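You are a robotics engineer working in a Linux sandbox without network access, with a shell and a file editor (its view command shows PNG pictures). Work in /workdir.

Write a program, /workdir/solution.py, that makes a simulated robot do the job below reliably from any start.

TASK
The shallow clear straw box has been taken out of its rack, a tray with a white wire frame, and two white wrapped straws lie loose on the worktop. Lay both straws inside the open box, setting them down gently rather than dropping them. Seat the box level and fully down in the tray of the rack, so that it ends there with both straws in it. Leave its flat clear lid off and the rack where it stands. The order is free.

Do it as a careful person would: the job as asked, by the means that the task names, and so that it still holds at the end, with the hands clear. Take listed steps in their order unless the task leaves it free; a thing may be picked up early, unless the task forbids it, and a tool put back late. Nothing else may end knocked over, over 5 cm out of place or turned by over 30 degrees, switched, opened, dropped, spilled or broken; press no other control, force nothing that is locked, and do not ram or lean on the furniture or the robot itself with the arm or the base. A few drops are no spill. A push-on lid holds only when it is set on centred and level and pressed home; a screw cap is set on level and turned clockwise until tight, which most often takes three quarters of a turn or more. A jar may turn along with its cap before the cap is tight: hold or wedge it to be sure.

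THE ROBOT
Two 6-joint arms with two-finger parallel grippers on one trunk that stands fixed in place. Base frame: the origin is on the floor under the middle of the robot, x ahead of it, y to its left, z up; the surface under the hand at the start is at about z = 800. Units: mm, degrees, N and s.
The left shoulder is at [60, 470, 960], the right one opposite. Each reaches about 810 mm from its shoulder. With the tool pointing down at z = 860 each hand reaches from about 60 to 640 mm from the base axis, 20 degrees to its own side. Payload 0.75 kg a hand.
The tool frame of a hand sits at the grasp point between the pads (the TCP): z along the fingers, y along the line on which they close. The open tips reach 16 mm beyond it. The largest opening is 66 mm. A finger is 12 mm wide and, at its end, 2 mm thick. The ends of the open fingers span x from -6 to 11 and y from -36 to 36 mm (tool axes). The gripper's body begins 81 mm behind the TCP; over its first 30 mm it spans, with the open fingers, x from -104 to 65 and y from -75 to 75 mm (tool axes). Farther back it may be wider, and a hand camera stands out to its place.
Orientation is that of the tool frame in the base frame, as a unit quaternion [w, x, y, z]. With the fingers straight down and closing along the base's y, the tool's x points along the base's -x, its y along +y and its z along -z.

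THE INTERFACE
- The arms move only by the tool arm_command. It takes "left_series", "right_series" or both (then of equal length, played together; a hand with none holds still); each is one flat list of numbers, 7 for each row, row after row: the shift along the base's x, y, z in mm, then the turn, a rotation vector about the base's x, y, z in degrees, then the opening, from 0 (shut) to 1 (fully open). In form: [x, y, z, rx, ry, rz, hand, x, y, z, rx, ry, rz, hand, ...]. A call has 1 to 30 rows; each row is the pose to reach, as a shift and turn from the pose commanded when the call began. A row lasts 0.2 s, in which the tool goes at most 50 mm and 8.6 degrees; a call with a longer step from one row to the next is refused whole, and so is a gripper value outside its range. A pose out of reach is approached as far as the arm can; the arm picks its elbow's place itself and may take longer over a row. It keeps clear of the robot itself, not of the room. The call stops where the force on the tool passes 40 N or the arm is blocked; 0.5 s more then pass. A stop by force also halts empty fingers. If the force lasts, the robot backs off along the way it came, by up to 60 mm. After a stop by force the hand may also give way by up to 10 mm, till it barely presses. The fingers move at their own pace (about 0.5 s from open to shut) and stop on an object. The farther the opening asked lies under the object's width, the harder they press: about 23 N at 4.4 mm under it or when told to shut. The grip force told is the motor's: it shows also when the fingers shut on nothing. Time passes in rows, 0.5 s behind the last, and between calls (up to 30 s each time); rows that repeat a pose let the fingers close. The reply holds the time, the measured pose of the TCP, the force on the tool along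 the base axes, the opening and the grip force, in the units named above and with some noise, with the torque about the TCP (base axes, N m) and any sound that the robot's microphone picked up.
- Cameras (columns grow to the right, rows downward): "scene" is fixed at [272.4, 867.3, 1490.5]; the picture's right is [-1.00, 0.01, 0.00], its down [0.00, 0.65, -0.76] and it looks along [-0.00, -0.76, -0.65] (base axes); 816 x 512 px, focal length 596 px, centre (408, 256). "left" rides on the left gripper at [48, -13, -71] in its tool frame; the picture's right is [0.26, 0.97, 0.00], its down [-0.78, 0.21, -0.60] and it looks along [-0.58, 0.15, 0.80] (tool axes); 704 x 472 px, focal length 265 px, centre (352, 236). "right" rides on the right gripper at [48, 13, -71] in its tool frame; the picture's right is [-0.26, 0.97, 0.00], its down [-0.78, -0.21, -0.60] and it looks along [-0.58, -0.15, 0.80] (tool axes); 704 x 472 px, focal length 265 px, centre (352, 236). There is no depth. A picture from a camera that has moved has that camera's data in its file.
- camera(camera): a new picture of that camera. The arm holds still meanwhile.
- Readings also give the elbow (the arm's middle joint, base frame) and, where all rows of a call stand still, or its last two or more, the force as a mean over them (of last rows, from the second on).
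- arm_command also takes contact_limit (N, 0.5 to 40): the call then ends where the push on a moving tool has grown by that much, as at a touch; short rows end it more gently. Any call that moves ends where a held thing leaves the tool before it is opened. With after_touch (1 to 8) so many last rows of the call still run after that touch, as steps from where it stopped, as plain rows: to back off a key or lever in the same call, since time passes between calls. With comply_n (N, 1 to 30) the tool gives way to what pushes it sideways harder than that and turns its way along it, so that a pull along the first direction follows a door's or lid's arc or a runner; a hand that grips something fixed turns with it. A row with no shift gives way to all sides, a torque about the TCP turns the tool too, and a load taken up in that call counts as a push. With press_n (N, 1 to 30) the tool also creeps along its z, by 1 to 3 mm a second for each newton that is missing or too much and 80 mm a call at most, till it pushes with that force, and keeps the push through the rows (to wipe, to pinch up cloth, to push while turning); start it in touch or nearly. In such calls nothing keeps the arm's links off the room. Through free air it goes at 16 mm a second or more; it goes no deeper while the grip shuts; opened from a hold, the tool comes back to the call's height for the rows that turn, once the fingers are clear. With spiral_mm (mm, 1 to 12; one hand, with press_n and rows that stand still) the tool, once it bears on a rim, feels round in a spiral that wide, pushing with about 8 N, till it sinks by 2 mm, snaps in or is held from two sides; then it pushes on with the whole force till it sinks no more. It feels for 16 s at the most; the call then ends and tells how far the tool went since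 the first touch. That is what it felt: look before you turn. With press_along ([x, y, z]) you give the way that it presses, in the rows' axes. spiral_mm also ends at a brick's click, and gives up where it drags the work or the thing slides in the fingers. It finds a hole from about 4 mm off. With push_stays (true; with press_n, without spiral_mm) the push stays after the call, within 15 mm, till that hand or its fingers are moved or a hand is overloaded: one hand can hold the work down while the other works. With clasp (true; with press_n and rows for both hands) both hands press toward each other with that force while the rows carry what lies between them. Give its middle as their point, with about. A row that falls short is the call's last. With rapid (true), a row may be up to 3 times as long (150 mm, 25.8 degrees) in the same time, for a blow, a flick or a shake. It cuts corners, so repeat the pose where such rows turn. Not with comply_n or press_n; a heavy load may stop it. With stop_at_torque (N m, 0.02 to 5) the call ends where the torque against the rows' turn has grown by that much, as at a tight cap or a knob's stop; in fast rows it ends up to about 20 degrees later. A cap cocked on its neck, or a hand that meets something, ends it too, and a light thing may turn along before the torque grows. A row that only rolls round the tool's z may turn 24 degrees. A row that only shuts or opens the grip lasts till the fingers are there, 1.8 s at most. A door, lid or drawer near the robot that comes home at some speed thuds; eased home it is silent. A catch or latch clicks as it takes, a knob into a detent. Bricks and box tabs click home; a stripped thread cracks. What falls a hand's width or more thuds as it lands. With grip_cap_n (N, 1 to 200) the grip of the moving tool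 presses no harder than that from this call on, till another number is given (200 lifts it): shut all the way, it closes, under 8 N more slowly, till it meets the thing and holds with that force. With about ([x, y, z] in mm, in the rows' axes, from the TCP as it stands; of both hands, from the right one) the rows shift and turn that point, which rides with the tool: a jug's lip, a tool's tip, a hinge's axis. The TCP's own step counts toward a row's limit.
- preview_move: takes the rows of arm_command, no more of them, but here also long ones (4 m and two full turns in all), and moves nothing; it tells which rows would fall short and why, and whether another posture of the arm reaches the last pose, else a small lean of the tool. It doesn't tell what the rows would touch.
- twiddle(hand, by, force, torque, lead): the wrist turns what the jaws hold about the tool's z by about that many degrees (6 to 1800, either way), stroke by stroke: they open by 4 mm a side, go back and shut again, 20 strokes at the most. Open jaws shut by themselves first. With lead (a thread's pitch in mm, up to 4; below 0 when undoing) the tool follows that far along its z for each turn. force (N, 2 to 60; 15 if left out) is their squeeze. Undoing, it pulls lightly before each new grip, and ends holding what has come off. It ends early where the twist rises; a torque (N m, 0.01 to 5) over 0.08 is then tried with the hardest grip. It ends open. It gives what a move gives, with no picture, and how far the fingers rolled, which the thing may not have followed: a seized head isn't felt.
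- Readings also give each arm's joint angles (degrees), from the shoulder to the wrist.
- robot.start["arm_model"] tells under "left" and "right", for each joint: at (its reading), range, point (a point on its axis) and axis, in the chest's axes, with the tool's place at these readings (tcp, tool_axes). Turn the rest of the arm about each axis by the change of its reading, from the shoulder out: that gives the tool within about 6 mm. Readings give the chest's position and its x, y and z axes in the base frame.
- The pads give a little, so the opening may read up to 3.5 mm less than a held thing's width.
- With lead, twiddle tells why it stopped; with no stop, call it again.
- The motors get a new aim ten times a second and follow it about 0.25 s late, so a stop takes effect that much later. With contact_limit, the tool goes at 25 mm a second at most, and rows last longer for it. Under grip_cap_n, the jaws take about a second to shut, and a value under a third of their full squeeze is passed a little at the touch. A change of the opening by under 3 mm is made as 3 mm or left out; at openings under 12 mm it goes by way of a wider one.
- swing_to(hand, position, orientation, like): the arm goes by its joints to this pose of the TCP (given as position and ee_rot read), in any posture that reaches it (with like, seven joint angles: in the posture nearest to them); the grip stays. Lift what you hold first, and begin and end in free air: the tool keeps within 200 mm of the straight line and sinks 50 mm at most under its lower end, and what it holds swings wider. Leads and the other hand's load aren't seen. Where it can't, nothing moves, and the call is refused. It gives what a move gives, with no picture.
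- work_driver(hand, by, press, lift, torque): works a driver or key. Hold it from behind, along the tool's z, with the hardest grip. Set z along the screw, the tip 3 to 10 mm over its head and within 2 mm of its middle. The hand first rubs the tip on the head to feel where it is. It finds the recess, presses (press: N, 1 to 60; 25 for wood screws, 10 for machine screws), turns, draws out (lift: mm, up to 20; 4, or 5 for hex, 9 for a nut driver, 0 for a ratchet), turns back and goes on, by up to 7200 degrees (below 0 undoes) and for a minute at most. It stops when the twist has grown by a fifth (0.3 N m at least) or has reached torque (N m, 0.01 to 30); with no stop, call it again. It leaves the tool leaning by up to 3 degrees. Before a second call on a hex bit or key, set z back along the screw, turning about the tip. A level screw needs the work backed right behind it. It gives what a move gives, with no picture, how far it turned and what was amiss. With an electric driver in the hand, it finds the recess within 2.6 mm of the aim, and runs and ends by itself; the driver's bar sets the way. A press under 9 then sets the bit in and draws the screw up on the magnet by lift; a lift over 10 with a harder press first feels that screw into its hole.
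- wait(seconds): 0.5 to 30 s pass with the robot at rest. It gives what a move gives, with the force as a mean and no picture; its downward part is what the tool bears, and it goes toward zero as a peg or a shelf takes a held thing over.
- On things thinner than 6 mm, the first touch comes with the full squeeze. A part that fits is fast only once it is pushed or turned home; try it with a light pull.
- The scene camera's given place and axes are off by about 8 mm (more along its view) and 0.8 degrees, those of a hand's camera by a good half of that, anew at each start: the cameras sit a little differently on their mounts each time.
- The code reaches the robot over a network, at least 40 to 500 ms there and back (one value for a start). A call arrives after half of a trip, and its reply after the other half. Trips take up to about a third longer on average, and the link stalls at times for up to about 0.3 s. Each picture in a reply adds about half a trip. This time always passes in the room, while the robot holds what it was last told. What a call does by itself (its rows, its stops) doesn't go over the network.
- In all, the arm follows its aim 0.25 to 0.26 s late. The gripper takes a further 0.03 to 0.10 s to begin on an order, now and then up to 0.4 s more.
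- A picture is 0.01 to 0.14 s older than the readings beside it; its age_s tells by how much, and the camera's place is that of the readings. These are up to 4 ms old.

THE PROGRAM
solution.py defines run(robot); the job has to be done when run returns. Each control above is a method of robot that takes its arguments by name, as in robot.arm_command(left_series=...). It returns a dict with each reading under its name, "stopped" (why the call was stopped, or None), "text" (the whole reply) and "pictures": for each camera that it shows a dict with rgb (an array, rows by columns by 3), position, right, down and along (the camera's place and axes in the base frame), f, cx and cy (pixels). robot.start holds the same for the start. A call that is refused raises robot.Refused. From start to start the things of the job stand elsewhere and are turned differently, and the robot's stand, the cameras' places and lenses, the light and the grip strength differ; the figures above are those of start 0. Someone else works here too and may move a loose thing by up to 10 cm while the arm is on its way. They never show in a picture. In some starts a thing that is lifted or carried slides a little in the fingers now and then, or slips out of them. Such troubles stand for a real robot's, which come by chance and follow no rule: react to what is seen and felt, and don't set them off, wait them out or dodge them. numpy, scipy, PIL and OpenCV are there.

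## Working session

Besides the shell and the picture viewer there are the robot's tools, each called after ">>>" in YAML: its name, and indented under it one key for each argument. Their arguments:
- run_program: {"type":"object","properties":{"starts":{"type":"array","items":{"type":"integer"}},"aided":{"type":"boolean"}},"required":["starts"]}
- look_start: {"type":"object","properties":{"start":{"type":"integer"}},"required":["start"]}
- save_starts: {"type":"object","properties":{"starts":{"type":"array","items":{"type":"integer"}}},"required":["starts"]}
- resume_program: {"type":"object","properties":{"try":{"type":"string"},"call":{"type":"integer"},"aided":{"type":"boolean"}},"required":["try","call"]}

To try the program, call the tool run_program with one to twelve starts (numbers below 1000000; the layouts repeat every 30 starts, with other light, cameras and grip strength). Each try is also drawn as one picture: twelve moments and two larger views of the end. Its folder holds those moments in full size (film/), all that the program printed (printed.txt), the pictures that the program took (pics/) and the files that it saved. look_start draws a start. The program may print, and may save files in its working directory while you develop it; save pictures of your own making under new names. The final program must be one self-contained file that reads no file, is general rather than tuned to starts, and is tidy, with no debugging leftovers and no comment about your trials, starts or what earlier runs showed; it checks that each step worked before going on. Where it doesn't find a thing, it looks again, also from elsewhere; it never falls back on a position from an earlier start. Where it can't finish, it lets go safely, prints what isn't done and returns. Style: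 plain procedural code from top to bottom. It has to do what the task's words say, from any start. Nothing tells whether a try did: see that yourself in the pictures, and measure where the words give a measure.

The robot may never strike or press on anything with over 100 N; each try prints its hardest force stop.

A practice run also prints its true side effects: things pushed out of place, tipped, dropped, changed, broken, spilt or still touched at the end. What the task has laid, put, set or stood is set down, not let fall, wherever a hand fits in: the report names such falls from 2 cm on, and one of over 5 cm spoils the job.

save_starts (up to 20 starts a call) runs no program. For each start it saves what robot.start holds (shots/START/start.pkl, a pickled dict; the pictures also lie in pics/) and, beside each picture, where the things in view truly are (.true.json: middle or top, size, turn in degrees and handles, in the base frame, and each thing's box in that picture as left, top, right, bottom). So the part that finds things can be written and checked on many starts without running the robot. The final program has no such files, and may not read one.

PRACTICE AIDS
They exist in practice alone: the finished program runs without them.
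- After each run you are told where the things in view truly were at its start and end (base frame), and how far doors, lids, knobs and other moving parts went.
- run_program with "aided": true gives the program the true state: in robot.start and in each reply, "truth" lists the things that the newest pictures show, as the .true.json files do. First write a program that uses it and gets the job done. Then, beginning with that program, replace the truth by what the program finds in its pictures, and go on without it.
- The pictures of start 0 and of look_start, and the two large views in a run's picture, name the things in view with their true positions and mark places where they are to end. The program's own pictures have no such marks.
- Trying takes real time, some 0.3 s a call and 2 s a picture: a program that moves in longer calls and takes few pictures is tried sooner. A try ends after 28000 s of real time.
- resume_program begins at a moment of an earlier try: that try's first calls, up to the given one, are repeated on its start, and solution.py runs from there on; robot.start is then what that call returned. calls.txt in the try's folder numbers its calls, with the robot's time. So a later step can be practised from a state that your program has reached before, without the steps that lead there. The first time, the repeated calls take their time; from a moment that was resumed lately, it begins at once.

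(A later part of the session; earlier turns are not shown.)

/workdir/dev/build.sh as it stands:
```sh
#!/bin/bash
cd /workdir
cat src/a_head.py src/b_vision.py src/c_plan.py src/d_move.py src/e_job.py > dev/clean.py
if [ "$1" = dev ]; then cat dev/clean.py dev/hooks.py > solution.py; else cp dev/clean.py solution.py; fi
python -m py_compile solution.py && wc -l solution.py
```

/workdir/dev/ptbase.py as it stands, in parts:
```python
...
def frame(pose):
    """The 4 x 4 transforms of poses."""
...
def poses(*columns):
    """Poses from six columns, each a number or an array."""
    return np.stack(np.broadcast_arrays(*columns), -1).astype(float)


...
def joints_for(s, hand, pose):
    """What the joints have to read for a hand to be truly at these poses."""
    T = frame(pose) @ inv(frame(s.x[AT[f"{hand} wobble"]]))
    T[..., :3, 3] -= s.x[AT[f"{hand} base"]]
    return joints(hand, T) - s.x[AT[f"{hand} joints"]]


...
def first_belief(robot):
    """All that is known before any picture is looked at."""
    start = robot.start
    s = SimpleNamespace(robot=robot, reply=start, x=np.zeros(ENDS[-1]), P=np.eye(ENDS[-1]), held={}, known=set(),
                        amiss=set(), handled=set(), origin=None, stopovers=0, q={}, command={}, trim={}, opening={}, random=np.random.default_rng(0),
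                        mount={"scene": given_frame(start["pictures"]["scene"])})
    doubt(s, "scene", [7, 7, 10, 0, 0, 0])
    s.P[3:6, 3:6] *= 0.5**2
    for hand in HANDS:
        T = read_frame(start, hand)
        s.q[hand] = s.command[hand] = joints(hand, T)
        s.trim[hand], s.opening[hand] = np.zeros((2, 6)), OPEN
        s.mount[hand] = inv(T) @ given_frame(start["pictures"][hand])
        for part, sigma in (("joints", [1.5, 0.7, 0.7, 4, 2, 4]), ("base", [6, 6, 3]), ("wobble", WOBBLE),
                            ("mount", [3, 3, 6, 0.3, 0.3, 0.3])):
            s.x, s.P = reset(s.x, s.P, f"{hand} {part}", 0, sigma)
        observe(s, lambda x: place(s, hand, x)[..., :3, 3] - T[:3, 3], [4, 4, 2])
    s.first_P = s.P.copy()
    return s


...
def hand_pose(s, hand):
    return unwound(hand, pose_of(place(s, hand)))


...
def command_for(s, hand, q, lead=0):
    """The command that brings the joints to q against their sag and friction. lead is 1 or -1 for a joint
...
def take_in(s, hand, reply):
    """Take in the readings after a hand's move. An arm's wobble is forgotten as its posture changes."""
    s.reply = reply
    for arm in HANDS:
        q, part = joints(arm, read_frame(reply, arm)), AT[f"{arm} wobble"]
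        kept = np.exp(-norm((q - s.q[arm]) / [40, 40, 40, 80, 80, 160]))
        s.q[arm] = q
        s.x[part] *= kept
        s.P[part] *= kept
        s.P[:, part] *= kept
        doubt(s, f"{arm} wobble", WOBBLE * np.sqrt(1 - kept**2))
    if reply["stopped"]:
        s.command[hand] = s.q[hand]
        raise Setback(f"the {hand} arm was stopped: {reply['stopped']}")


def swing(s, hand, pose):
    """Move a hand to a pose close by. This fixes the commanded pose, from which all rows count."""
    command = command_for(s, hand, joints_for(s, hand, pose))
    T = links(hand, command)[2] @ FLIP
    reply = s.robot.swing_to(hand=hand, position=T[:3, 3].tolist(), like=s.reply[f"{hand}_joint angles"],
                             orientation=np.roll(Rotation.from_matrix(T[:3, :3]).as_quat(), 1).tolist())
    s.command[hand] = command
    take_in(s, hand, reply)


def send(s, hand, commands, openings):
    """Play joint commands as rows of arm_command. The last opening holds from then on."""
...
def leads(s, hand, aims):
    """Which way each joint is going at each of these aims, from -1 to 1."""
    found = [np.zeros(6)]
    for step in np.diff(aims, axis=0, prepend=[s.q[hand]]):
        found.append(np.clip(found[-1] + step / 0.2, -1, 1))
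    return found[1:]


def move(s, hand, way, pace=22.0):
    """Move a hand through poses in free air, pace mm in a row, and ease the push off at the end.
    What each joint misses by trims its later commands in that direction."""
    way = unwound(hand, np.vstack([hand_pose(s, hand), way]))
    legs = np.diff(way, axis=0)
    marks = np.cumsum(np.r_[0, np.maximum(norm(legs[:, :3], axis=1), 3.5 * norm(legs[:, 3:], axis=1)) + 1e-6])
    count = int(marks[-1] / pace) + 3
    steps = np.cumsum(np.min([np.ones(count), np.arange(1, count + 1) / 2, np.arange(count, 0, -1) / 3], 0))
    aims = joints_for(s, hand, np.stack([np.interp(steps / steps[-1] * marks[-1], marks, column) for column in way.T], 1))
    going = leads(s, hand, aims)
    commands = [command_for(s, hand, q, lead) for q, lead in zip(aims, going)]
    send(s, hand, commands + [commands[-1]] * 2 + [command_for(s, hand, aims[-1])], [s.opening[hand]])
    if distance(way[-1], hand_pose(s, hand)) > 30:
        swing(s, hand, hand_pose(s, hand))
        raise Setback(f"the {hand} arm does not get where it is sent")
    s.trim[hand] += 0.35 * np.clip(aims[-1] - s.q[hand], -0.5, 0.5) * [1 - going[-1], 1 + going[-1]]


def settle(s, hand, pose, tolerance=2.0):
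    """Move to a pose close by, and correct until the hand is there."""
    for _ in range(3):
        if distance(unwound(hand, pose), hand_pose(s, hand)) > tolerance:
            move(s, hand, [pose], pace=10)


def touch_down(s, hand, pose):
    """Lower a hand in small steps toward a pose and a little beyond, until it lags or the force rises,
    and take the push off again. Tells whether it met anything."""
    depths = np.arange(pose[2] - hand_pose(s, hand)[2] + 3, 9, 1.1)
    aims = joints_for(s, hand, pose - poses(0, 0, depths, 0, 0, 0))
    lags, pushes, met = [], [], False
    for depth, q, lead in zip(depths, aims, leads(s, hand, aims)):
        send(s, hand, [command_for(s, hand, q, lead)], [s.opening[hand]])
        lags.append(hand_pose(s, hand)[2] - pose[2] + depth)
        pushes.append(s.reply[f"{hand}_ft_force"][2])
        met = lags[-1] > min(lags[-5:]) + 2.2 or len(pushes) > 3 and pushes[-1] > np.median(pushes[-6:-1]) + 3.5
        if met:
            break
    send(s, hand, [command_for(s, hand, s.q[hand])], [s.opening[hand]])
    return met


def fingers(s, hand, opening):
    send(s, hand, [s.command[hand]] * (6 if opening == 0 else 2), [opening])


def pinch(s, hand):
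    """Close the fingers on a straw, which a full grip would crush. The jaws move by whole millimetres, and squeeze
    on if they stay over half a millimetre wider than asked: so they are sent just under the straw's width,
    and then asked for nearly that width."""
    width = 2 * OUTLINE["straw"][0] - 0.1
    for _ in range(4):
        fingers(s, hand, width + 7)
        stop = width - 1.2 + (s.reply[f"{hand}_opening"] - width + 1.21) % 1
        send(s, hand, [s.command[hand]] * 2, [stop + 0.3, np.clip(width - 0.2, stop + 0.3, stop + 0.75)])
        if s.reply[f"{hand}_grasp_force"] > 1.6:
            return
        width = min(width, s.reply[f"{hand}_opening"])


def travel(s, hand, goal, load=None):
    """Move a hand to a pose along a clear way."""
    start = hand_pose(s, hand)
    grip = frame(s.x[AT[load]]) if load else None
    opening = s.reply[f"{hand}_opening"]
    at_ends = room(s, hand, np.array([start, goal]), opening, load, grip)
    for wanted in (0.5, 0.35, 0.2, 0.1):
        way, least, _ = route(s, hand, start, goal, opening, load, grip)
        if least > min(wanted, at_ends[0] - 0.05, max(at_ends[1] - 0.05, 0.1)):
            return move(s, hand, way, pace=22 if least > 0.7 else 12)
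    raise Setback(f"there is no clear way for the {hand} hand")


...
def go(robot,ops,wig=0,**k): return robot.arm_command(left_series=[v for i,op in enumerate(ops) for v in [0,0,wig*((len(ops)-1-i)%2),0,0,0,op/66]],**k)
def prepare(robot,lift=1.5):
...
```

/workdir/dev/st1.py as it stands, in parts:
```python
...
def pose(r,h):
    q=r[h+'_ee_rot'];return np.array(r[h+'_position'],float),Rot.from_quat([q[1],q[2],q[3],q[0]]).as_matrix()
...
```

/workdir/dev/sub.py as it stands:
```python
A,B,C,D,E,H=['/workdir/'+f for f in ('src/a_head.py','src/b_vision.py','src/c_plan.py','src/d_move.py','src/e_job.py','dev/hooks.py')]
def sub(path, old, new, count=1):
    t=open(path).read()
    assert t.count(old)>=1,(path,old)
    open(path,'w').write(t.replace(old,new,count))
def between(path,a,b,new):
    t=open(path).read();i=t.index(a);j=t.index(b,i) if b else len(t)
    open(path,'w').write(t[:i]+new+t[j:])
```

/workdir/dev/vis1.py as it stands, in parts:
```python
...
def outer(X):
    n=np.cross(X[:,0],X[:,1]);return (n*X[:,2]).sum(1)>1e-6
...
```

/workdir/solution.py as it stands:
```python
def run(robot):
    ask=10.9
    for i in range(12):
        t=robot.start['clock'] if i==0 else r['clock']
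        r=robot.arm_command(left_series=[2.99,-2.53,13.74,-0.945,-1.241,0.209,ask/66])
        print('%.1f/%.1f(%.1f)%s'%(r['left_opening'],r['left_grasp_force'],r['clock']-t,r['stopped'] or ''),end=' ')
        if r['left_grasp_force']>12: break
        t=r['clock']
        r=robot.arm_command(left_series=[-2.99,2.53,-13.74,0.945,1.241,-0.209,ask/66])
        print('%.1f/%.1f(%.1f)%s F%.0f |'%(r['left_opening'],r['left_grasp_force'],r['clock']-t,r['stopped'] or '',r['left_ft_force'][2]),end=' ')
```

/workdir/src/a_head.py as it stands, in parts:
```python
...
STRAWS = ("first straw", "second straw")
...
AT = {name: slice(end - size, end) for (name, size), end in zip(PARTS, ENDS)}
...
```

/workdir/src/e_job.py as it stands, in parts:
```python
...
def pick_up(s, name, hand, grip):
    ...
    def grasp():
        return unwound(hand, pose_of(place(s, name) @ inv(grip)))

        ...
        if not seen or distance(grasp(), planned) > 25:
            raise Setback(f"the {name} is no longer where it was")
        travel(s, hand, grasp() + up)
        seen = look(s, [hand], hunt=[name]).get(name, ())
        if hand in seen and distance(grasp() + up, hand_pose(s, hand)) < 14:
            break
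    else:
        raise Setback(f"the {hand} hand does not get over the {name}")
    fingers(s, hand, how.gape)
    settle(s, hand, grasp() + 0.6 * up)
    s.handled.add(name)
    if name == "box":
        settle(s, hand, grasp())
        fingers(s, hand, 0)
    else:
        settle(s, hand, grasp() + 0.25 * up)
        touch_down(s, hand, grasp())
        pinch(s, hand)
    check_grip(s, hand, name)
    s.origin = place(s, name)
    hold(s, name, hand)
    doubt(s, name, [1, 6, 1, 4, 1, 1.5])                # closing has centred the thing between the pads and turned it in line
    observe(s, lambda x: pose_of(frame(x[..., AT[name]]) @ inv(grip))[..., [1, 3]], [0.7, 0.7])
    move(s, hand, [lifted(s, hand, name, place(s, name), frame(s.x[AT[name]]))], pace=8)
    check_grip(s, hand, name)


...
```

```bash
cd /workdir && cat dev/ptbase.py - > solution.py <<'E'
def run(robot):
    s=prepare(robot,2)
    def ph():
        R=[go(robot,[op]*2)['left_opening'] for op in (34,31,28,25,22,19)]
        return '%.2f'%(np.angle(np.sum(np.exp(2j*np.pi*np.array(R))))/(2*np.pi))
    go(robot,[20]);r=go(robot,[9.75]);r=go(robot,[20]);r=go(robot,[11.3]);print(r['left_opening'],r['left_grasp_force'],'phase after touch',ph())
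    move(s,'left',[hand_pose(s,'left')+[0,0,30,0,0,0]])
    go(robot,[66]);print('after 66',ph())
    for i in range(3):
        r=go(robot,[0]);print('shut',r['left_opening'],r['left_grasp_force'],ph())
    for ask in (10.8,10.9,11.0,11.1,11.45,11.49,11.51,11.55,11.65,11.7,11.75,11.8,11.9):
        go(robot,[24]);p=go(robot,[10]);a=go(robot,[ask]*2);print('%.1f>%.2f:%.1f'%(p['left_opening'],ask,a['left_opening']),end=' ')
E
```

```text
(no output)
```

>>> resume_program:
  try: "030_start19"
  call: 25

```text
start 19: the program ran to its end; ended at 161 s after 81 calls; force stops 0; side effects: none; picture: runs/059_start19/film.png
truly, at the start (base frame, mm): wrapped straw middle [449.0, 152.0, 803.0], turned -69.0 degrees; clear straw box middle [324.0, 7.0, 820.0], turned 87.0 degrees; wrapped straw middle [336.0, 337.0, 803.0], turned 160.0 degrees; cup rack top [310.0, -218.0, 804.0], turned 153.0 degrees; cup rack middle [300.0, -238.0, 904.0], turned 153.0 degrees; bottle cap middle [616.0, 441.0, 917.0], turned -30.0 degrees; bottle cap middle [671.0, 399.0, 954.0], turned -20.0 degrees
truly, at the end (base frame, mm): wrapped straw middle [449.0, 152.0, 803.0], turned -69.0 degrees; clear straw box middle [324.0, 7.0, 820.0], turned 87.0 degrees; wrapped straw middle [338.0, 336.0, 803.0], turned 160.0 degrees; cup rack top [310.0, -218.0, 804.0], turned 153.0 degrees; sesame oil bottle middle [616.0, 441.0, 870.0], turned -30.0 degrees; bottle cap middle [616.0, 441.0, 917.0], turned -30.0 degrees; cup rack middle [300.0, -238.0, 904.0], turned 153.0 degrees; vinegar bottle middle [671.0, 399.0, 880.0], turned -20.0 degrees; straw box lid middle [330.0, -550.0, 802.0], turned -90.0 degrees; chilli oil bottle middle [663.0, 456.0,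 877.0], turned -50.0 degrees; bottle cap middle [671.0, 399.0, 954.0], turned -20.0 degrees; bottle cap middle [663.0, 456.0, 930.0], turned -50.0 degrees; pepper jar middle [638.0, 528.0, 863.0], turned -90.0 degrees; jar lid middle [638.0, 528.0, 902.0], turned -90.0 degrees; turntable tray middle [691.0, 478.0, 820.0], turned to -0.0 degrees (shut 0.0, open 360.0); spice turntable middle [691.0, 478.0, 805.0], turned -90.0 degrees
truly, parts that move: turntable tray turns from 0 (shut) to 360 (open) degrees: -0 at the start, -0 to -0 on the way, -0 at the end
lifted 2 [ 0.5 -1.   1.9  0.3  0.  -0.3]
11.1 0.0 phase after touch 0.10
after 66 -0.00
shut 0.0 25.8 -0.00
shut 0.0 25.6 -0.00
shut 0.0 25.9 -0.00
10.1>10.80:10.1 10.1>10.90:10.1 10.1>11.00:10.9 10.1>11.10:10.9 10.1>11.45:11.3 10.5>11.49:11.3 10.5>11.51:11.3 10.5>11.55:10.5 10.5>11.65:10.5 10.5>11.70:10.5 10.5>11.75:10.5 10.5>11.80:10.5 10.5>11.90:10.5
```

>>> resume_program:
  try: "030_start0"
  call: 25

```text
start 0: the program ran to its end; ended at 152 s after 81 calls; force stops 0; side effects: none; picture: runs/060_start0/film.png
truly, at the start (base frame, mm): wrapped straw middle [271.0, 240.0, 803.0], turned -58.0 degrees; clear straw box middle [450.0, 151.0, 820.0], turned -177.0 degrees; wrapped straw middle [439.0, 387.0, 803.0], turned -169.0 degrees; cup rack top [443.0, -75.0, 804.0], turned -100.0 degrees; cup rack middle [464.0, -79.0, 904.0], turned -100.0 degrees; bottle cap middle [616.0, 491.0, 917.0], turned -30.0 degrees; bottle cap middle [671.0, 449.0, 954.0], turned -20.0 degrees
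truly, at the end (base frame, mm): wrapped straw middle [270.0, 241.0, 803.0], turned -58.0 degrees; clear straw box middle [450.0, 151.0, 820.0], turned -177.0 degrees; wrapped straw middle [439.0, 387.0, 803.0], turned -169.0 degrees; cup rack top [443.0, -75.0, 804.0], turned -100.0 degrees; straw box lid middle [330.0, -500.0, 802.0], turned -90.0 degrees; cup rack middle [464.0, -79.0, 904.0], turned -100.0 degrees; left sink cupboard door middle [239.0, 179.0, 435.0], turned to 0.0 degrees (shut 0.0, open 108.0); sesame oil bottle middle [616.0, 491.0, 870.0], turned -30.0 degrees; bottle cap middle [616.0, 491.0, 917.0], turned -30.0 degrees
truly, parts that move: left sink cupboard door turns from 0 (shut) to 108 (open) degrees: 0 at the start, 0 to 0 on the way, 0 at the end
lifted 2 [-1.1  0.5  1.6  0.   0.   0.3]
11.6 0.7 phase after touch 0.50
after 66 0.04
shut 0.0 18.0 0.04
shut 0.0 18.1 0.04
shut 0.0 18.0 0.04
10.0>10.80:10.0 10.0>10.90:10.0 10.0>11.00:11.2 10.0>11.10:11.2 10.0>11.45:11.2 10.0>11.49:12.0 10.0>11.51:12.0 10.0>11.55:10.0 9.6>11.65:12.8 9.6>11.70:12.4 10.4>11.75:10.4 10.4>11.80:10.4 10.4>11.90:10.4
```

```bash
cd /workdir && cp -r src src_v5 && python - <<'E'
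import sys; sys.path.insert(0,'dev')
from sub import *
between(D,'def touch_down','def travel','''def touch_down(s, hand, pose):
    """Lower a hand in small steps toward a pose and a little beyond, until it lags or the force rises,
    and take the push off again. Well above the pose it takes twice as much, since the joints stick at times."""
    depths = np.arange(pose[2] - hand_pose(s, hand)[2] + 3, 9, 1.1)
    aims = joints_for(s, hand, pose - poses(0, 0, depths, 0, 0, 0))
    lags, pushes = [], []
    for depth, q, lead in zip(depths, aims, leads(s, hand, aims)):
        send(s, hand, [command_for(s, hand, q, lead)], [s.opening[hand]])
        height = hand_pose(s, hand)[2] - pose[2]
        lags.append(height + depth)
        pushes.append(s.reply[f"{hand}_ft_force"][2])
        signs = [(lags[-1] - min(lags[-8:])) / 2.2, (pushes[-1] - max(np.median(pushes[-6:]), 4)) / 3.5]
        if max(signs) > (2 if height > 2.5 else 1):
            break
    send(s, hand, [command_for(s, hand, s.q[hand])], [s.opening[hand]])


def lift_off(s, hand):
    """Raise the fingertips just enough that they don't drag."""
    start = hand_pose(s, hand)
    for height in np.arange(1.2, 5, 0.5):
        if hand_pose(s, hand)[2] < start[2] + 0.8:
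            move(s, hand, [start + [0, 0, height, 0, 0, 0]], pace=10)


def fingers(s, hand, opening):
    send(s, hand, [s.command[hand]] * (6 if opening == 0 else 2), [opening])


def pinch(s, hand):
    """Close the fingers on a straw, which a full grip would crush. The jaws squeeze on for as long as they stand
    wider than asked. So they make one short step into the straw and are at once asked for more than its width,
    by too little for them to follow. The arm's command dithers, so that no row waits for the fingers."""
    for step, rest in ((9.5, 11.6), (7.5, 9.7)):
        fingers(s, hand, 13)
        send(s, hand, s.command[hand] + np.outer([1, 0, 1, 0], [0, -0.15, 0, 0, 0.15, 0]), [step, rest])
        if s.reply[f"{hand}_grasp_force"] > 0.8:
            return


''')
sub(D,'''        s.command[hand] = s.q[hand]
        raise''','''        s.command[hand] = command_for(s, hand, s.q[hand])
        s.adrift.add(hand)
        raise''')
sub(D,'''    s.command[hand] = command
    take_in(s, hand, reply)''','''    s.command[hand] = command
    s.adrift.discard(hand)
    take_in(s, hand, reply)''')
sub(D,'''        swing(s, hand, hand_pose(s, hand))
        raise Setback''','''        s.adrift.add(hand)
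        raise Setback''')
sub(D,'''    start = hand_pose(s, hand)
    grip = frame(s.x[AT[load]]) if load else None''','''    if hand in s.adrift:
        swing(s, hand, hand_pose(s, hand))
    start = hand_pose(s, hand)
    grip = frame(s.x[AT[load]]) if load else None''')
sub(A,"amiss=set(), handled=set(),","amiss=set(), handled=set(), adrift=set(),")
sub(E,'''    fingers(s, hand, how.gape)
    settle(s, hand, grasp() + 0.6 * up)''','''    if name in STRAWS:
        fingers(s, hand, 0)                             # from shut, the jaws go by whole millimetres
    fingers(s, hand, how.gape)
    settle(s, hand, grasp() + 0.6 * up)''')
sub(E,'''        touch_down(s, hand, grasp())
        pinch(s, hand)''','''        touch_down(s, hand, grasp())
        lift_off(s, hand)
        pinch(s, hand)''')
sub(H,"'touch'%s.robot.n,hand[0],pose,r,","'touch'%s.robot.n,hand[0],pose,") if "'touch'%s.robot.n,hand[0],pose,r," in open(H).read() else None
E
dev/build.sh dev
```

```text
1342 solution.py
```

>>> run_program:
  starts: [0,7,1,4,5,20]
  aided: true

```text
start 0: the program ran to its end; ended at 464 s after 200 calls; force stops 0; side effects: none; picture: runs/061_start0/film.png
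truly, at the start (base frame, mm): wrapped straw middle [271.0, 240.0, 803.0], turned -58.0 degrees; clear straw box middle [450.0, 151.0, 820.0], turned -177.0 degrees; wrapped straw middle [439.0, 387.0, 803.0], turned -169.0 degrees; cup rack top [443.0, -75.0, 804.0], turned -100.0 degrees; cup rack middle [464.0, -79.0, 904.0], turned -100.0 degrees; bottle cap middle [616.0, 491.0, 917.0], turned -30.0 degrees; bottle cap middle [671.0, 449.0, 954.0], turned -20.0 degrees
truly, at the end (base frame, mm): wrapped straw middle [446.0, -64.0, 811.0], turned -119.0 degrees; clear straw box middle [444.0, -77.0, 824.0], turned 80.0 degrees; wrapped straw middle [442.0, -90.0, 811.0], turned 60.0 degrees; cup rack top [443.0, -75.0, 804.0], turned -100.0 degrees; straw box lid middle [330.0, -500.0, 802.0], turned -90.0 degrees; bottle cap middle [616.0, 491.0, 917.0], turned -30.0 degrees
truly, parts that move: left sink cupboard door turns from 0 (shut) to 108 (open) degrees: 0 at the start, 0 to 0 on the way, 0 at the end; turntable tray turns from 0 (shut) to 360 (open) degrees: -0 at the start, -0 to -0 on the way, -0 at the end; tap lever turns from 0 (shut) to 28 (open) degrees: 0 at the start, 0 to 0 on the way, 0 at the end; right sink cupboard door turns from 0 (shut) to 108 (open) degrees: 0 at the start, 0 to 0 on the way, 0 at the end
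Setback: the first straw is no longer where it was
Both straws lie in the box, and the box is seated.

start 7: the program ran to its end; ended at 328 s after 167 calls; force stops 0; side effects: none; picture: runs/061_start7/film.png
truly, at the start (base frame, mm): wrapped straw middle [434.0, 146.0, 803.0], turned 90.0 degrees; clear straw box middle [400.0, 40.0, 820.0], turned -90.0 degrees; wrapped straw middle [317.0, 299.0, 803.0], turned -167.0 degrees; cup rack top [361.0, -114.0, 804.0], turned 91.0 degrees; cup rack middle [339.0, -114.0, 904.0], turned 91.0 degrees
truly, at the end (base frame, mm): wrapped straw middle [361.0, -129.0, 811.0], turned 70.0 degrees; clear straw box middle [362.0, -114.0, 824.0], turned -89.0 degrees; wrapped straw middle [359.0, -101.0, 811.0], turned -109.0 degrees; cup rack top [361.0, -114.0, 804.0], turned 91.0 degrees; straw box lid middle [330.0, -550.0, 802.0], turned -90.0 degrees; cup rack middle [339.0, -114.0, 904.0], turned 91.0 degrees; bottle cap middle [616.0, 441.0, 917.0], turned -30.0 degrees; glove box middle [450.0, 650.0, 821.0], turned -90.0 degrees; sesame oil bottle middle [616.0, 441.0, 870.0], turned -30.0 degrees
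truly, parts that move: top left unit drawer slides from 0 (shut) to 273 (open) mm: 0 at the start, 0 to 0 on the way, 0 at the end; turntable tray turns from 0 (shut) to 360 (open) degrees: -0 at the start, -0 to -0 on the way, -0 at the end; left sink cupboard door turns from 0 (shut) to 108 (open) degrees: 0 at the start, 0 to 0 on the way, 0 at the end
Both straws lie in the box, and the box is seated.

start 1: the program ran to its end; ended at 529 s after 196 calls; force stops 0; side effects: cup rack was pushed out of place; picture: runs/061_start1/film.png
truly, at the start (base frame, mm): wrapped straw middle [376.0, 146.0, 803.0], turned 175.0 degrees; clear straw box middle [435.0, -68.0, 820.0], turned 91.0 degrees; wrapped straw middle [439.0, 173.0, 803.0], turned 17.0 degrees; cup rack top [425.0, -230.0, 804.0], turned -96.0 degrees; cup rack middle [447.0, -232.0, 904.0], turned -96.0 degrees; bottle cap middle [671.0, 299.0, 954.0], turned -20.0 degrees; sesame oil bottle middle [616.0, 341.0, 870.0], turned -30.0 degrees; vinegar bottle middle [671.0, 299.0, 880.0], turned -20.0 degrees; bottle cap middle [663.0, 356.0, 930.0], turned -50.0 degrees; chilli oil bottle middle [663.0, 356.0, 877.0], turned -50.0 degrees; bottle cap middle [731.0, 313.0, 981.0], turned 2.0 degrees
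truly, at the end (base frame, mm): wrapped straw middle [420.0, -245.0, 807.0], turned -137.0 degrees; clear straw box middle [411.0, -242.0, 820.0], turned 64.0 degrees; wrapped straw middle [413.0, -260.0, 807.0], turned -136.0 degrees; cup rack top [523.0, -407.0, 804.0], turned -22.0 degrees; glove box middle [450.0, 550.0, 821.0], turned -90.0 degrees; cup rack middle [531.0, -387.0, 904.0], turned -22.0 degrees; straw box lid middle [330.0, -650.0, 802.0], turned -90.0 degrees; bottle cap middle [616.0, 341.0, 917.0], turned -30.0 degrees
truly, parts that move: turntable tray turns from 0 (shut) to 360 (open) degrees: -0 at the start, -0 to -0 on the way, -0 at the end; strainer bail turns from 0 (shut) to 180 (open) degrees: -0 at the start, -0 to -0 on the way, -0 at the end; left sink cupboard door turns from 0 (shut) to 108 (open) degrees: 0 at the start, 0 to 0 on the way, 0 at the end
Setback: the right arm was stopped: stopped in row 9 (right hand): the held thing left the tool; the commanded pose is now the measured one
Setback: the first straw is no longer where it was
Setback: the right arm was stopped: stopped in row 1 (right hand): the held thing left the tool; the commanded pose is now the measured one
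Setback: there is no way to take the box where it belongs
Setback: there is no way to take the second straw where it belongs
Setback: there is no way to take the second straw where it belongs
Setback: there is no way to take the second straw where it belongs
Setback: there is no way to take the second straw where it belongs
Setback: there is no way to take the second straw where it belongs
Setback: there is no way to take the second straw where it belongs
Setback: there is no way to take the second straw where it belongs
Not done: second straw, box

start 4: the program ran to its end; ended at 497 s after 192 calls; force stops 0; side effects: none; picture: runs/061_start4/film.png
truly, at the start (base frame, mm): wrapped straw middle [397.0, 148.0, 803.0], turned -86.0 degrees; clear straw box middle [409.0, 2.0, 820.0], turned 87.0 degrees; wrapped straw middle [281.0, 244.0, 803.0], turned 117.0 degrees; cup rack top [335.0, -210.0, 804.0], turned -92.0 degrees; cup rack middle [357.0, -211.0, 904.0], turned -92.0 degrees; bottle cap middle [616.0, 391.0, 917.0], turned -30.0 degrees; bottle cap middle [671.0, 349.0, 954.0], turned -20.0 degrees; sesame oil bottle middle [616.0, 391.0, 870.0], turned -30.0 degrees
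truly, at the end (base frame, mm): wrapped straw middle [335.0, -220.0, 811.0], turned -73.0 degrees; clear straw box middle [336.0, -213.0, 824.0], turned 88.0 degrees; wrapped straw middle [335.0, -197.0, 811.0], turned 109.0 degrees; cup rack top [335.0, -210.0, 804.0], turned -92.0 degrees; cup rack middle [357.0, -211.0, 904.0], turned -92.0 degrees; straw box lid middle [330.0, -600.0, 802.0], turned -90.0 degrees; glove box middle [450.0, 600.0, 821.0], turned -90.0 degrees; bottle cap middle [616.0, 391.0, 917.0], turned -30.0 degrees; sesame oil bottle middle [616.0, 391.0, 870.0], turned -30.0 degrees
truly, parts that move: top left unit drawer slides from 0 (shut) to 273 (open) mm: 0 at the start, 0 to 0 on the way, 0 at the end; left sink cupboard door turns from 0 (shut) to 108 (open) degrees: 0 at the start, 0 to 0 on the way, 0 at the end; turntable tray turns from 0 (shut) to 360 (open) degrees: -0 at the start, -0 to -0 on the way, -0 at the end
Both straws lie in the box, and the box is seated.

start 5: the program ran to its end; ended at 328 s after 152 calls; force stops 0; side effects: none; picture: runs/061_start5/film.png
truly, at the start (base frame, mm): wrapped straw middle [381.0, 107.0, 803.0], turned 88.0 degrees; clear straw box middle [281.0, -46.0, 820.0], turned -171.0 degrees; wrapped straw middle [319.0, 189.0, 803.0], turned 52.0 degrees; cup rack top [330.0, -274.0, 804.0], turned 94.0 degrees; cup rack middle [308.0, -275.0, 904.0], turned 94.0 degrees
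truly, at the end (base frame, mm): wrapped straw middle [329.0, -255.0, 811.0], turned 113.0 degrees; clear straw box middle [330.0, -271.0, 824.0], turned -87.0 degrees; wrapped straw middle [329.0, -285.0, 811.0], turned 113.0 degrees; cup rack top [330.0, -274.0, 804.0], turned 94.0 degrees; cup rack middle [308.0, -275.0, 904.0], turned 94.0 degrees; straw box lid middle [330.0, -600.0, 802.0], turned -90.0 degrees; glove box middle [450.0, 600.0, 821.0], turned -90.0 degrees; bottle cap middle [616.0, 391.0, 917.0], turned -30.0 degrees
truly, parts that move: top left unit drawer slides from 0 (shut) to 273 (open) mm: 0 at the start, 0 to 0 on the way, 0 at the end; second left unit drawer slides from 0 (shut) to 273 (open) mm: 0 at the start, 0 to 0 on the way, 0 at the end; left sink cupboard door turns from 0 (shut) to 108 (open) degrees: 0 at the start, 0 to 0 on the way, 0 at the end; turntable tray turns from 0 (shut) to 360 (open) degrees: -0 at the start, -0 to -0 on the way, -0 at the end; right sink cupboard door turns from 0 (shut) to 108 (open) degrees: 0 at the start, 0 to 0 on the way, 0 at the end
Both straws lie in the box, and the box is seated.

start 20: the program ran to its end; ended at 508 s after 233 calls; force stops 0; side effects: none; picture: runs/061_start20/film.png
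truly, at the start (base frame, mm): wrapped straw middle [277.0, 164.0, 803.0], turned 70.0 degrees; clear straw box middle [389.0, 52.0, 820.0], turned -89.0 degrees; wrapped straw middle [355.0, 251.0, 803.0], turned -117.0 degrees; cup rack top [300.0, -198.0, 804.0], turned 14.0 degrees; cup rack middle [295.0, -177.0, 904.0], turned 14.0 degrees; bottle cap middle [671.0, 399.0, 954.0], turned -20.0 degrees; vinegar bottle middle [671.0, 399.0, 880.0], turned -20.0 degrees; bottle cap middle [731.0, 413.0, 981.0], turned 2.0 degrees; chilli oil bottle middle [663.0, 456.0, 877.0], turned -50.0 degrees; jar lid middle [638.0, 528.0, 902.0], turned -90.0 degrees
truly, at the end (base frame, mm): wrapped straw middle [317.0, -194.0, 811.0], turned 174.0 degrees; clear straw box middle [302.0, -196.0, 824.0], turned 14.0 degrees; wrapped straw middle [288.0, -200.0, 811.0], turned -6.0 degrees; cup rack top [300.0, -198.0, 804.0], turned 14.0 degrees; cup rack middle [295.0, -177.0, 904.0], turned 14.0 degrees; straw box lid middle [330.0, -550.0, 802.0], turned -90.0 degrees; bottle cap middle [616.0, 441.0, 917.0], turned -30.0 degrees; glove box middle [450.0, 650.0, 821.0], turned -90.0 degrees; sesame oil bottle middle [616.0, 441.0, 870.0], turned -30.0 degrees
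truly, parts that move: turntable tray turns from 0 (shut) to 360 (open) degrees: -0 at the start, -0 to -0 on the way, -0 at the end; left sink cupboard door turns from 0 (shut) to 108 (open) degrees: 0 at the start, 0 to 0 on the way, 0 at the end
Setback: the first straw is no longer where it was
Both straws lie in the box, and the box is seated.
```

```bash
cd /workdir && grep -n -v -E "^     (first|second)" runs/061_start1/trace.txt | sed -n '/CHOOSE box/,$p' | cut -c1-210 | head -90
```

```text
127:CHOOSE box ('7.2', 'right', array([-58.7,  49.6,  35.7,  90. , -30. ,   0. ]), array([ 426.2, -233.6,  804.4,   83.9,   -0.1,    0.1])) 2.4s
128:CHOOSE box ('6.5', 'right', array([-58.7,   1.3,  35.6,  90. , -15. ,  -0. ]), array([329.3, -44.3, 800. , -71.8,   0. ,   0. ])) 1.1s
129:#122 move r [376.4 -68.6 998.4 -31.4  -3.4   0. ] err [-0.9  0.4  0.5  0.2  0.6 -0.1] F [-11.6, -13.2, -8.6] op 66.0 0.0 t 264.8
130:#124 LOOK 11 ['scene', 'right'] hunt ['box'] 3.5s
131:     rack   s-r [ 426.4 -230.8  800.2  -96.2    0.    -0.1]  t152/0.9 | t278/0.9 ERR [ 1.4 -0.8  0.2 -0.2  0. ]
132:     box    s-r [436.4 -70.5 800.1 -88.5  -0.2  -0.2]  t134/1.0 | t339/1.0 [324 115 60] ERR [ 1.5 -0.4  0.1  0.5  0. ]
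135:#125 move r [436.4 -11.6 873.4   1.5 -14.8  -0.2] err [-0.2  0.5 -1.  -0.   0.   0.1] F [8.5, 11.8, 1.0] op 66.0 0.0 t 271.5
136:#127 LOOK 12 ['scene', 'right'] hunt ['box'] 2.8s
137:     rack   s-- [ 426.5 -230.8  800.2  -96.1    0.1   -0.1]  t160/1.0 | t167/1.0 ERR [ 1.6 -0.8  0.2 -0.1  0. ]
138:     box    s-r [436.4 -70.5 800.1 -88.6  -0.2  -0.2]  t104/0.7 | t161/0.7 [82 59 -1] ERR [ 1.5 -0.4  0.1  0.4  0. ]
141:#128 fingers r 28 -> 28.1 0.1 [436.  -12.1 870.7   1.6 -14.6  -0.1]
142:#129 move r [436.5 -11.6 858.2   1.4 -14.8  -0.2] err [ 0.6 -0.2  0.2 -0.2 -0.   0.1] F [-2.7, -1.9, -1.8] op 28.1 0.1 t 277.7
143:#130 move r [436.5 -11.6 835.4   1.4 -14.8  -0.2] err [ 0.4 -0.2 -0.5 -0.1  0.1 -0. ] F [4.4, 5.7, -0.4] op 28.1 0.0 t 279.9
144:#131 fingers r 0 -> 2.3 21.2 [437.  -11.6 834.6   1.4 -14.7  -0.1]
145:#132 move r [437.  -11.6 868.6   1.4 -14.7  -0.1] err [-0.8 -0.5 -2.5  0.   0.2 -0.2] F [-7.2, -9.0, -4.0] op 2.3 21.2 t 284.6
146:   ! move Setback('the right arm was stopped: stopped in row 9 (right hand): the held thing left the tool; the commanded pose is now the measured one')
147:#134 fingers r 16 -> 16.1 0.1 [312.   12.  867.8  18.5 -15.2   0.1]
148:#135 move r [312.   12.  880.   18.5 -15.2   0.1] err [-0.4 -0.6 -5.5 -0.2  0.3 -0.3] F [-0.7, -1.2, -3.9] op 16.1 0.1 t 291.7
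149:#136 move r [311.6  11.4 874.5  18.3 -14.9  -0.2] err [-0.1 -0.3  0.2 -0.1  0.  -0.1] F [-1.2, -3.5, -3.2] op 16.1 0.1 t 292.5
150:#137 move r [ 230. -400. 1090.   55.  -15.    0.] err [-0.5 -0.8  0.2 -0.2 -0.2 -0.2] F [2.8, 2.9, 0.3] op 16.1 0.2 t 298.5
151:#138 fingers r 66.0 -> 65.5 0.0 [ 229.  -401.3 1090.2   55.   -15.    -0.1]
152:#141 LOOK 13 ['scene', 'left', 'right'] hunt ['rack', 'box', 'first straw', 'second straw'] 15.9s
153:     rack   slr [ 426.3 -230.3  800.1  -96.2    0.1   -0.1]  t171/1.0 | t422/1.0 [402 169 38] ERR [ 1.3 -0.3  0.1 -0.2  0. ]
154:     box    slr [352.3 -51.4 800.4 -75.9  -0.7   0.4]  [87 78 64] | t139/1.0 [133 103 51] ERR [-1.9 -1.2  0.4  0.1  0. ]
157:CHOOSE first straw ('3.8', 'right', array([ 0. ,  3. , 15.7, 90. , -0. ,  0. ]), array([355.6, -64.9, 804.6, -95.9,  -0.6,   0.6])) 1.0s
158:#142 move r [289.4 -51.8 953.6 -31.8   7.6   0. ] err [ 2.1 -0.9  1.4  0.1 -0.   0. ] F [-0.2, 0.4, -0.6] op 65.5 0.1 t 322.4
159:#144 LOOK 14 ['scene', 'right'] hunt ['first straw'] 3.1s
160:     rack   s-r [ 426.4 -230.4  800.2  -96.1    0.1   -0.1]  t154/1.0 | t238/1.0 ERR [ 1.4 -0.4  0.2 -0.1  0. ]
161:     box    s-r [352.5 -51.2 800.5 -75.9  -0.7   0.5]  t81/1.0 | t192/1.0 ERR [-1.7 -1.   0.5  0.1  0. ]
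164:#145 move r [ 230. -400. 1090.   55.  -15.    0.] err [ 0.7 -0.2  0.6  0.2 -0.5 -0.2] F [-2.6, 2.5, -3.0] op 65.5 0.0 t 330.9
165:#148 LOOK 15 ['scene', 'left', 'right'] hunt ['rack', 'box', 'first straw', 'second straw'] 15.4s
166:     rack   slr [ 426.2 -230.2  800.1  -96.3    0.1   -0. ]  t170/1.0 | t427/1.0 [407 47 21] ERR [ 1.2 -0.2  0.1 -0.3  0. ]
167:     box    slr [352.6 -51.1 800.4 -76.2  -0.4   0.4]  t104/1.0 | t219/1.0 [219 133 61] ERR [-1.6 -1.   0.4 -0.2  0. ]
170:   route r least 0.32 0.8s
171:   route r least 0.32 0.8s
172:CHOOSE box ('5.1', 'right', array([ 29.5, -87.7,  34. ,  -0. ,  15. ,   0. ]), array([ 425.9, -233.2,  804.1,  -96.3,    0.1,   -0. ])) 1.7s
173:#149 move r [ 309.7  -67.1 1005.8  -76.1   14.6    0.5] err [ 0.4  0.1 -0.9 -0.2 -0.  -0.1] F [-1.1, -1.1, -3.1] op 65.5 0.0 t 354.4
174:#151 LOOK 16 ['scene', 'right'] hunt ['box'] 4.2s
175:     rack   s-r [ 426.3 -230.4  800.1  -96.2    0.1   -0. ]  t168/1.0 | t246/1.0 ERR [ 1.3 -0.4  0.1 -0.2  0. ]
176:     box    s-r [353.5 -50.8 800.6 -75.7  -0.3   0.5]  t109/1.0 | t300/1.0 [288 14] ERR [-0.7 -0.7  0.6  0.3  0. ]
179:#152 move r [ 275.5 -100.8  872.   -75.6   14.7    0.5] err [-0.4 -0.1  0.5  0.  -0.1  0. ] F [-5.3, -6.5, -2.9] op 65.5 0.0 t 362.7
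180:#154 LOOK 17 ['scene', 'right'] hunt ['box'] 3.8s
181:     rack   s-r [ 426.3 -230.2  800.1  -96.3    0.    -0. ]  t158/0.9 | t196/0.9 ERR [ 1.3 -0.2  0.1 -0.3  0. ]
182:     box    s-r [353.7 -50.8 800.9 -75.6  -0.2   0.4]  t118/0.9 | t200/0.9 [191 63 43] ERR [-0.5 -0.8  0.9  0.4  0. ]
185:#155 fingers r 28 -> 27.6 0.1 [ 274.8 -101.   872.7  -75.3   14.7    0.9]
186:#156 move r [ 275.8 -101.1  857.2  -75.5   14.8    0.4] err [-0.3  0.1  0.1  0.1  0.1 -0. ] F [-2.6, -3.7, -1.8] op 27.6 0.0 t 369.8
187:#157 move r [ 275.8 -101.1  834.4  -75.5   14.8    0.4] err [-0.  -0.7 -0.9  0.2 -0.1 -0.2] F [-0.3, 0.5, -1.3] op 27.6 0.1 t 372.0
188:#158 fingers r 0 -> 2.3 20.9 [ 275.7 -101.4  833.7  -75.2   14.7    0.4]
189:#159 move r [ 275.7 -101.4  867.7  -75.2   14.7    0.4] err [ 0.7  0.1 -2.2 -0.3 -0.1 -0.1] F [3.3, 4.3, -2.7] op 2.3 21.2 t 376.7
190:   route r least 0.32 0.8s
191:   ! move Setback('the right arm was stopped: stopped in row 1 (right hand): the held thing left the tool; the commanded pose is now the measured one')
192:#162 fingers r 16 -> 16.1 0.1 [ 329.7 -253.6  871.7  -97.6   14.9   -0.6]
193:#163 move r [ 329.7 -253.6  880.   -97.6   14.9   -0.6] err [-0.8 -0.3 -1.5 -0.1 -0.2 -0.4] F [3.0, 2.1, 0.8] op 16.1 0.1 t 388.2
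194:#164 move r [ 328.8 -254.   878.5  -97.7   14.8   -0.9] err [ 0.1  0.1  0.1 -0.  -0.   0. ] F [0.4, 1.3, -3.1] op 16.1 0.1 t 389.0
195:   route r least 0.70 0.7s
196:#165 move r [ 230. -400. 1090.   55.  -15.    0.] err [-0.8  0.3  1.6 -0.  -0.1 -0.1] F [1.6, 2.1, 3.2] op 16.1 0.1 t 396.3
197:#166 fingers r 66.0 -> 65.5 0.1 [ 229.5 -399.5 1091.7   54.9  -15.1   -0.2]
198:#169 LOOK 18 ['scene', 'left', 'right'] hunt ['rack', 'box', 'first straw', 'second straw'] 14.7s
199:     rack   slr [ 543.1 -362.6  799.9  -22.2   -0.3   -0.5]  t-12/1.0 | t-46/1.0 [98 85 23] ERR [20.1 44.4 -0.1 -0.2  0. ]
200:     box    slr [ 412.7 -241.3  800.  -115.9    0.2    0.1]  [] | [202 20 0] ERR [1.6 0.6 0.  0.1 0. ]
203:CHOOSE box None 0.0s
204:CHOOSE box None 0.2s
205:#172 LOOK 19 ['scene', 'left', 'right'] hunt ['rack', 'box', 'first straw', 'second straw'] 14.4s
206:     rack   slr [ 524.5 -406.6  800.5  -22.2   -0.    -0. ]  t68/0.9 | t117/0.9 [305 158 98] ERR [ 1.5  0.4  0.5 -0.2  0. ]
207:     box    s-r [ 411.7 -241.3  799.5 -116.2    0.1    0.1]  t149/0.9 | t232/0.9 [206 -19 -21] ERR [ 0.7  0.7 -0.5 -0.2  0. ]
210:CHOOSE second straw None 0.1s
211:#175 LOOK 20 ['scene', 'left', 'right'] hunt ['rack', 'box', 'first straw', 'second straw'] 14.3s
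212:     rack   slr [ 524.5 -406.7  800.5  -22.1   -0.1   -0. ]  t182/1.0 | t334/1.0 [315 150 83] ERR [ 1.5  0.3  0.5 -0.1  0. ]
213:     box    slr [ 411.6 -241.5  799.4 -116.     0.1    0.1]  t173/1.0 | t284/1.0 [267 5] ERR [ 0.5  0.5 -0.6 -0.   0. ]
216:CHOOSE second straw None 0.1s
217:#178 LOOK 21 ['scene', 'left', 'right'] hunt ['rack', 'box', 'first straw', 'second straw'] 13.5s
218:     rack   slr [ 524.2 -406.9  800.3  -22.1   -0.    -0.1]  t183/1.0 | t336/1.0 [316 159 89] ERR [ 1.2  0.1  0.3 -0.1  0. ]
219:     box    slr [ 411.3 -241.5  799.4 -116.1    0.1    0. ]  t171/1.0 | t284/1.0 [266] ERR [ 0.3  0.5 -0.6 -0.1  0. ]
222:CHOOSE second straw None 0.1s
223:#181 LOOK 22 ['scene', 'left', 'right'] hunt ['rack', 'box', 'first straw', 'second straw'] 13.9s
224:     rack   slr [ 524.1 -407.1  800.2  -22.1   -0.    -0.1]  t183/1.0 | t338/1.0 [318 165 92] ERR [ 1.1 -0.1  0.2 -0.1  0. ]
225:     box    slr [ 411.2 -241.6  799.3 -116.1    0.1   -0. ]  t172/1.0 | t287/1.0 [268] ERR [ 0.2  0.4 -0.7 -0.1  0. ]
228:CHOOSE second straw None 0.1s
229:#184 LOOK 23 ['scene', 'left', 'right'] hunt ['rack', 'box', 'first straw', 'second straw'] 13.9s
230:     rack   slr [ 524.  -407.1  800.2  -22.1   -0.    -0.1]  t183/1.0 | t345/1.0 [324 162 118] ERR [ 1.  -0.1  0.2 -0.1  0. ]
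231:     box    slr [ 411.2 -241.5  799.4 -116.1    0.1   -0. ]  t171/0.9 | t287/1.0 [267] ERR [ 0.2  0.5 -0.6 -0.1  0. ]
234:CHOOSE second straw None 0.1s
235:#187 LOOK 24 ['scene', 'left', 'right'] hunt ['rack', 'box', 'first straw', 'second straw'] 13.8s
236:     rack   slr [ 524.  -407.1  800.1  -22.1   -0.    -0.1]  t182/1.0 | t344/1.0 [324 161 100] ERR [ 1.  -0.1  0.1 -0.1  0. ]
237:     box    slr [ 411.2 -241.6  799.4 -116.1    0.1   -0.1]  t170/0.9 | t284/1.0 [265 131] ERR [ 0.2  0.4 -0.6 -0.1  0. ]
240:CHOOSE second straw None 0.1s
241:#190 LOOK 25 ['scene', 'left', 'right'] hunt ['rack', 'box', 'first straw', 'second straw'] 14.5s
242:     rack   slr [ 524.  -407.1  800.1  -22.2    0.    -0.1]  t183/1.0 | t347/1.0 [327 166 107] ERR [ 1.  -0.1  0.1 -0.2  0. ]
243:     box    slr [ 411.3 -241.5  799.4 -116.1    0.1   -0.1]  t173/1.0 | t289/1.0 [270] ERR [ 0.3  0.4 -0.6 -0.1  0. ]
246:CHOOSE second straw None 0.1s
```

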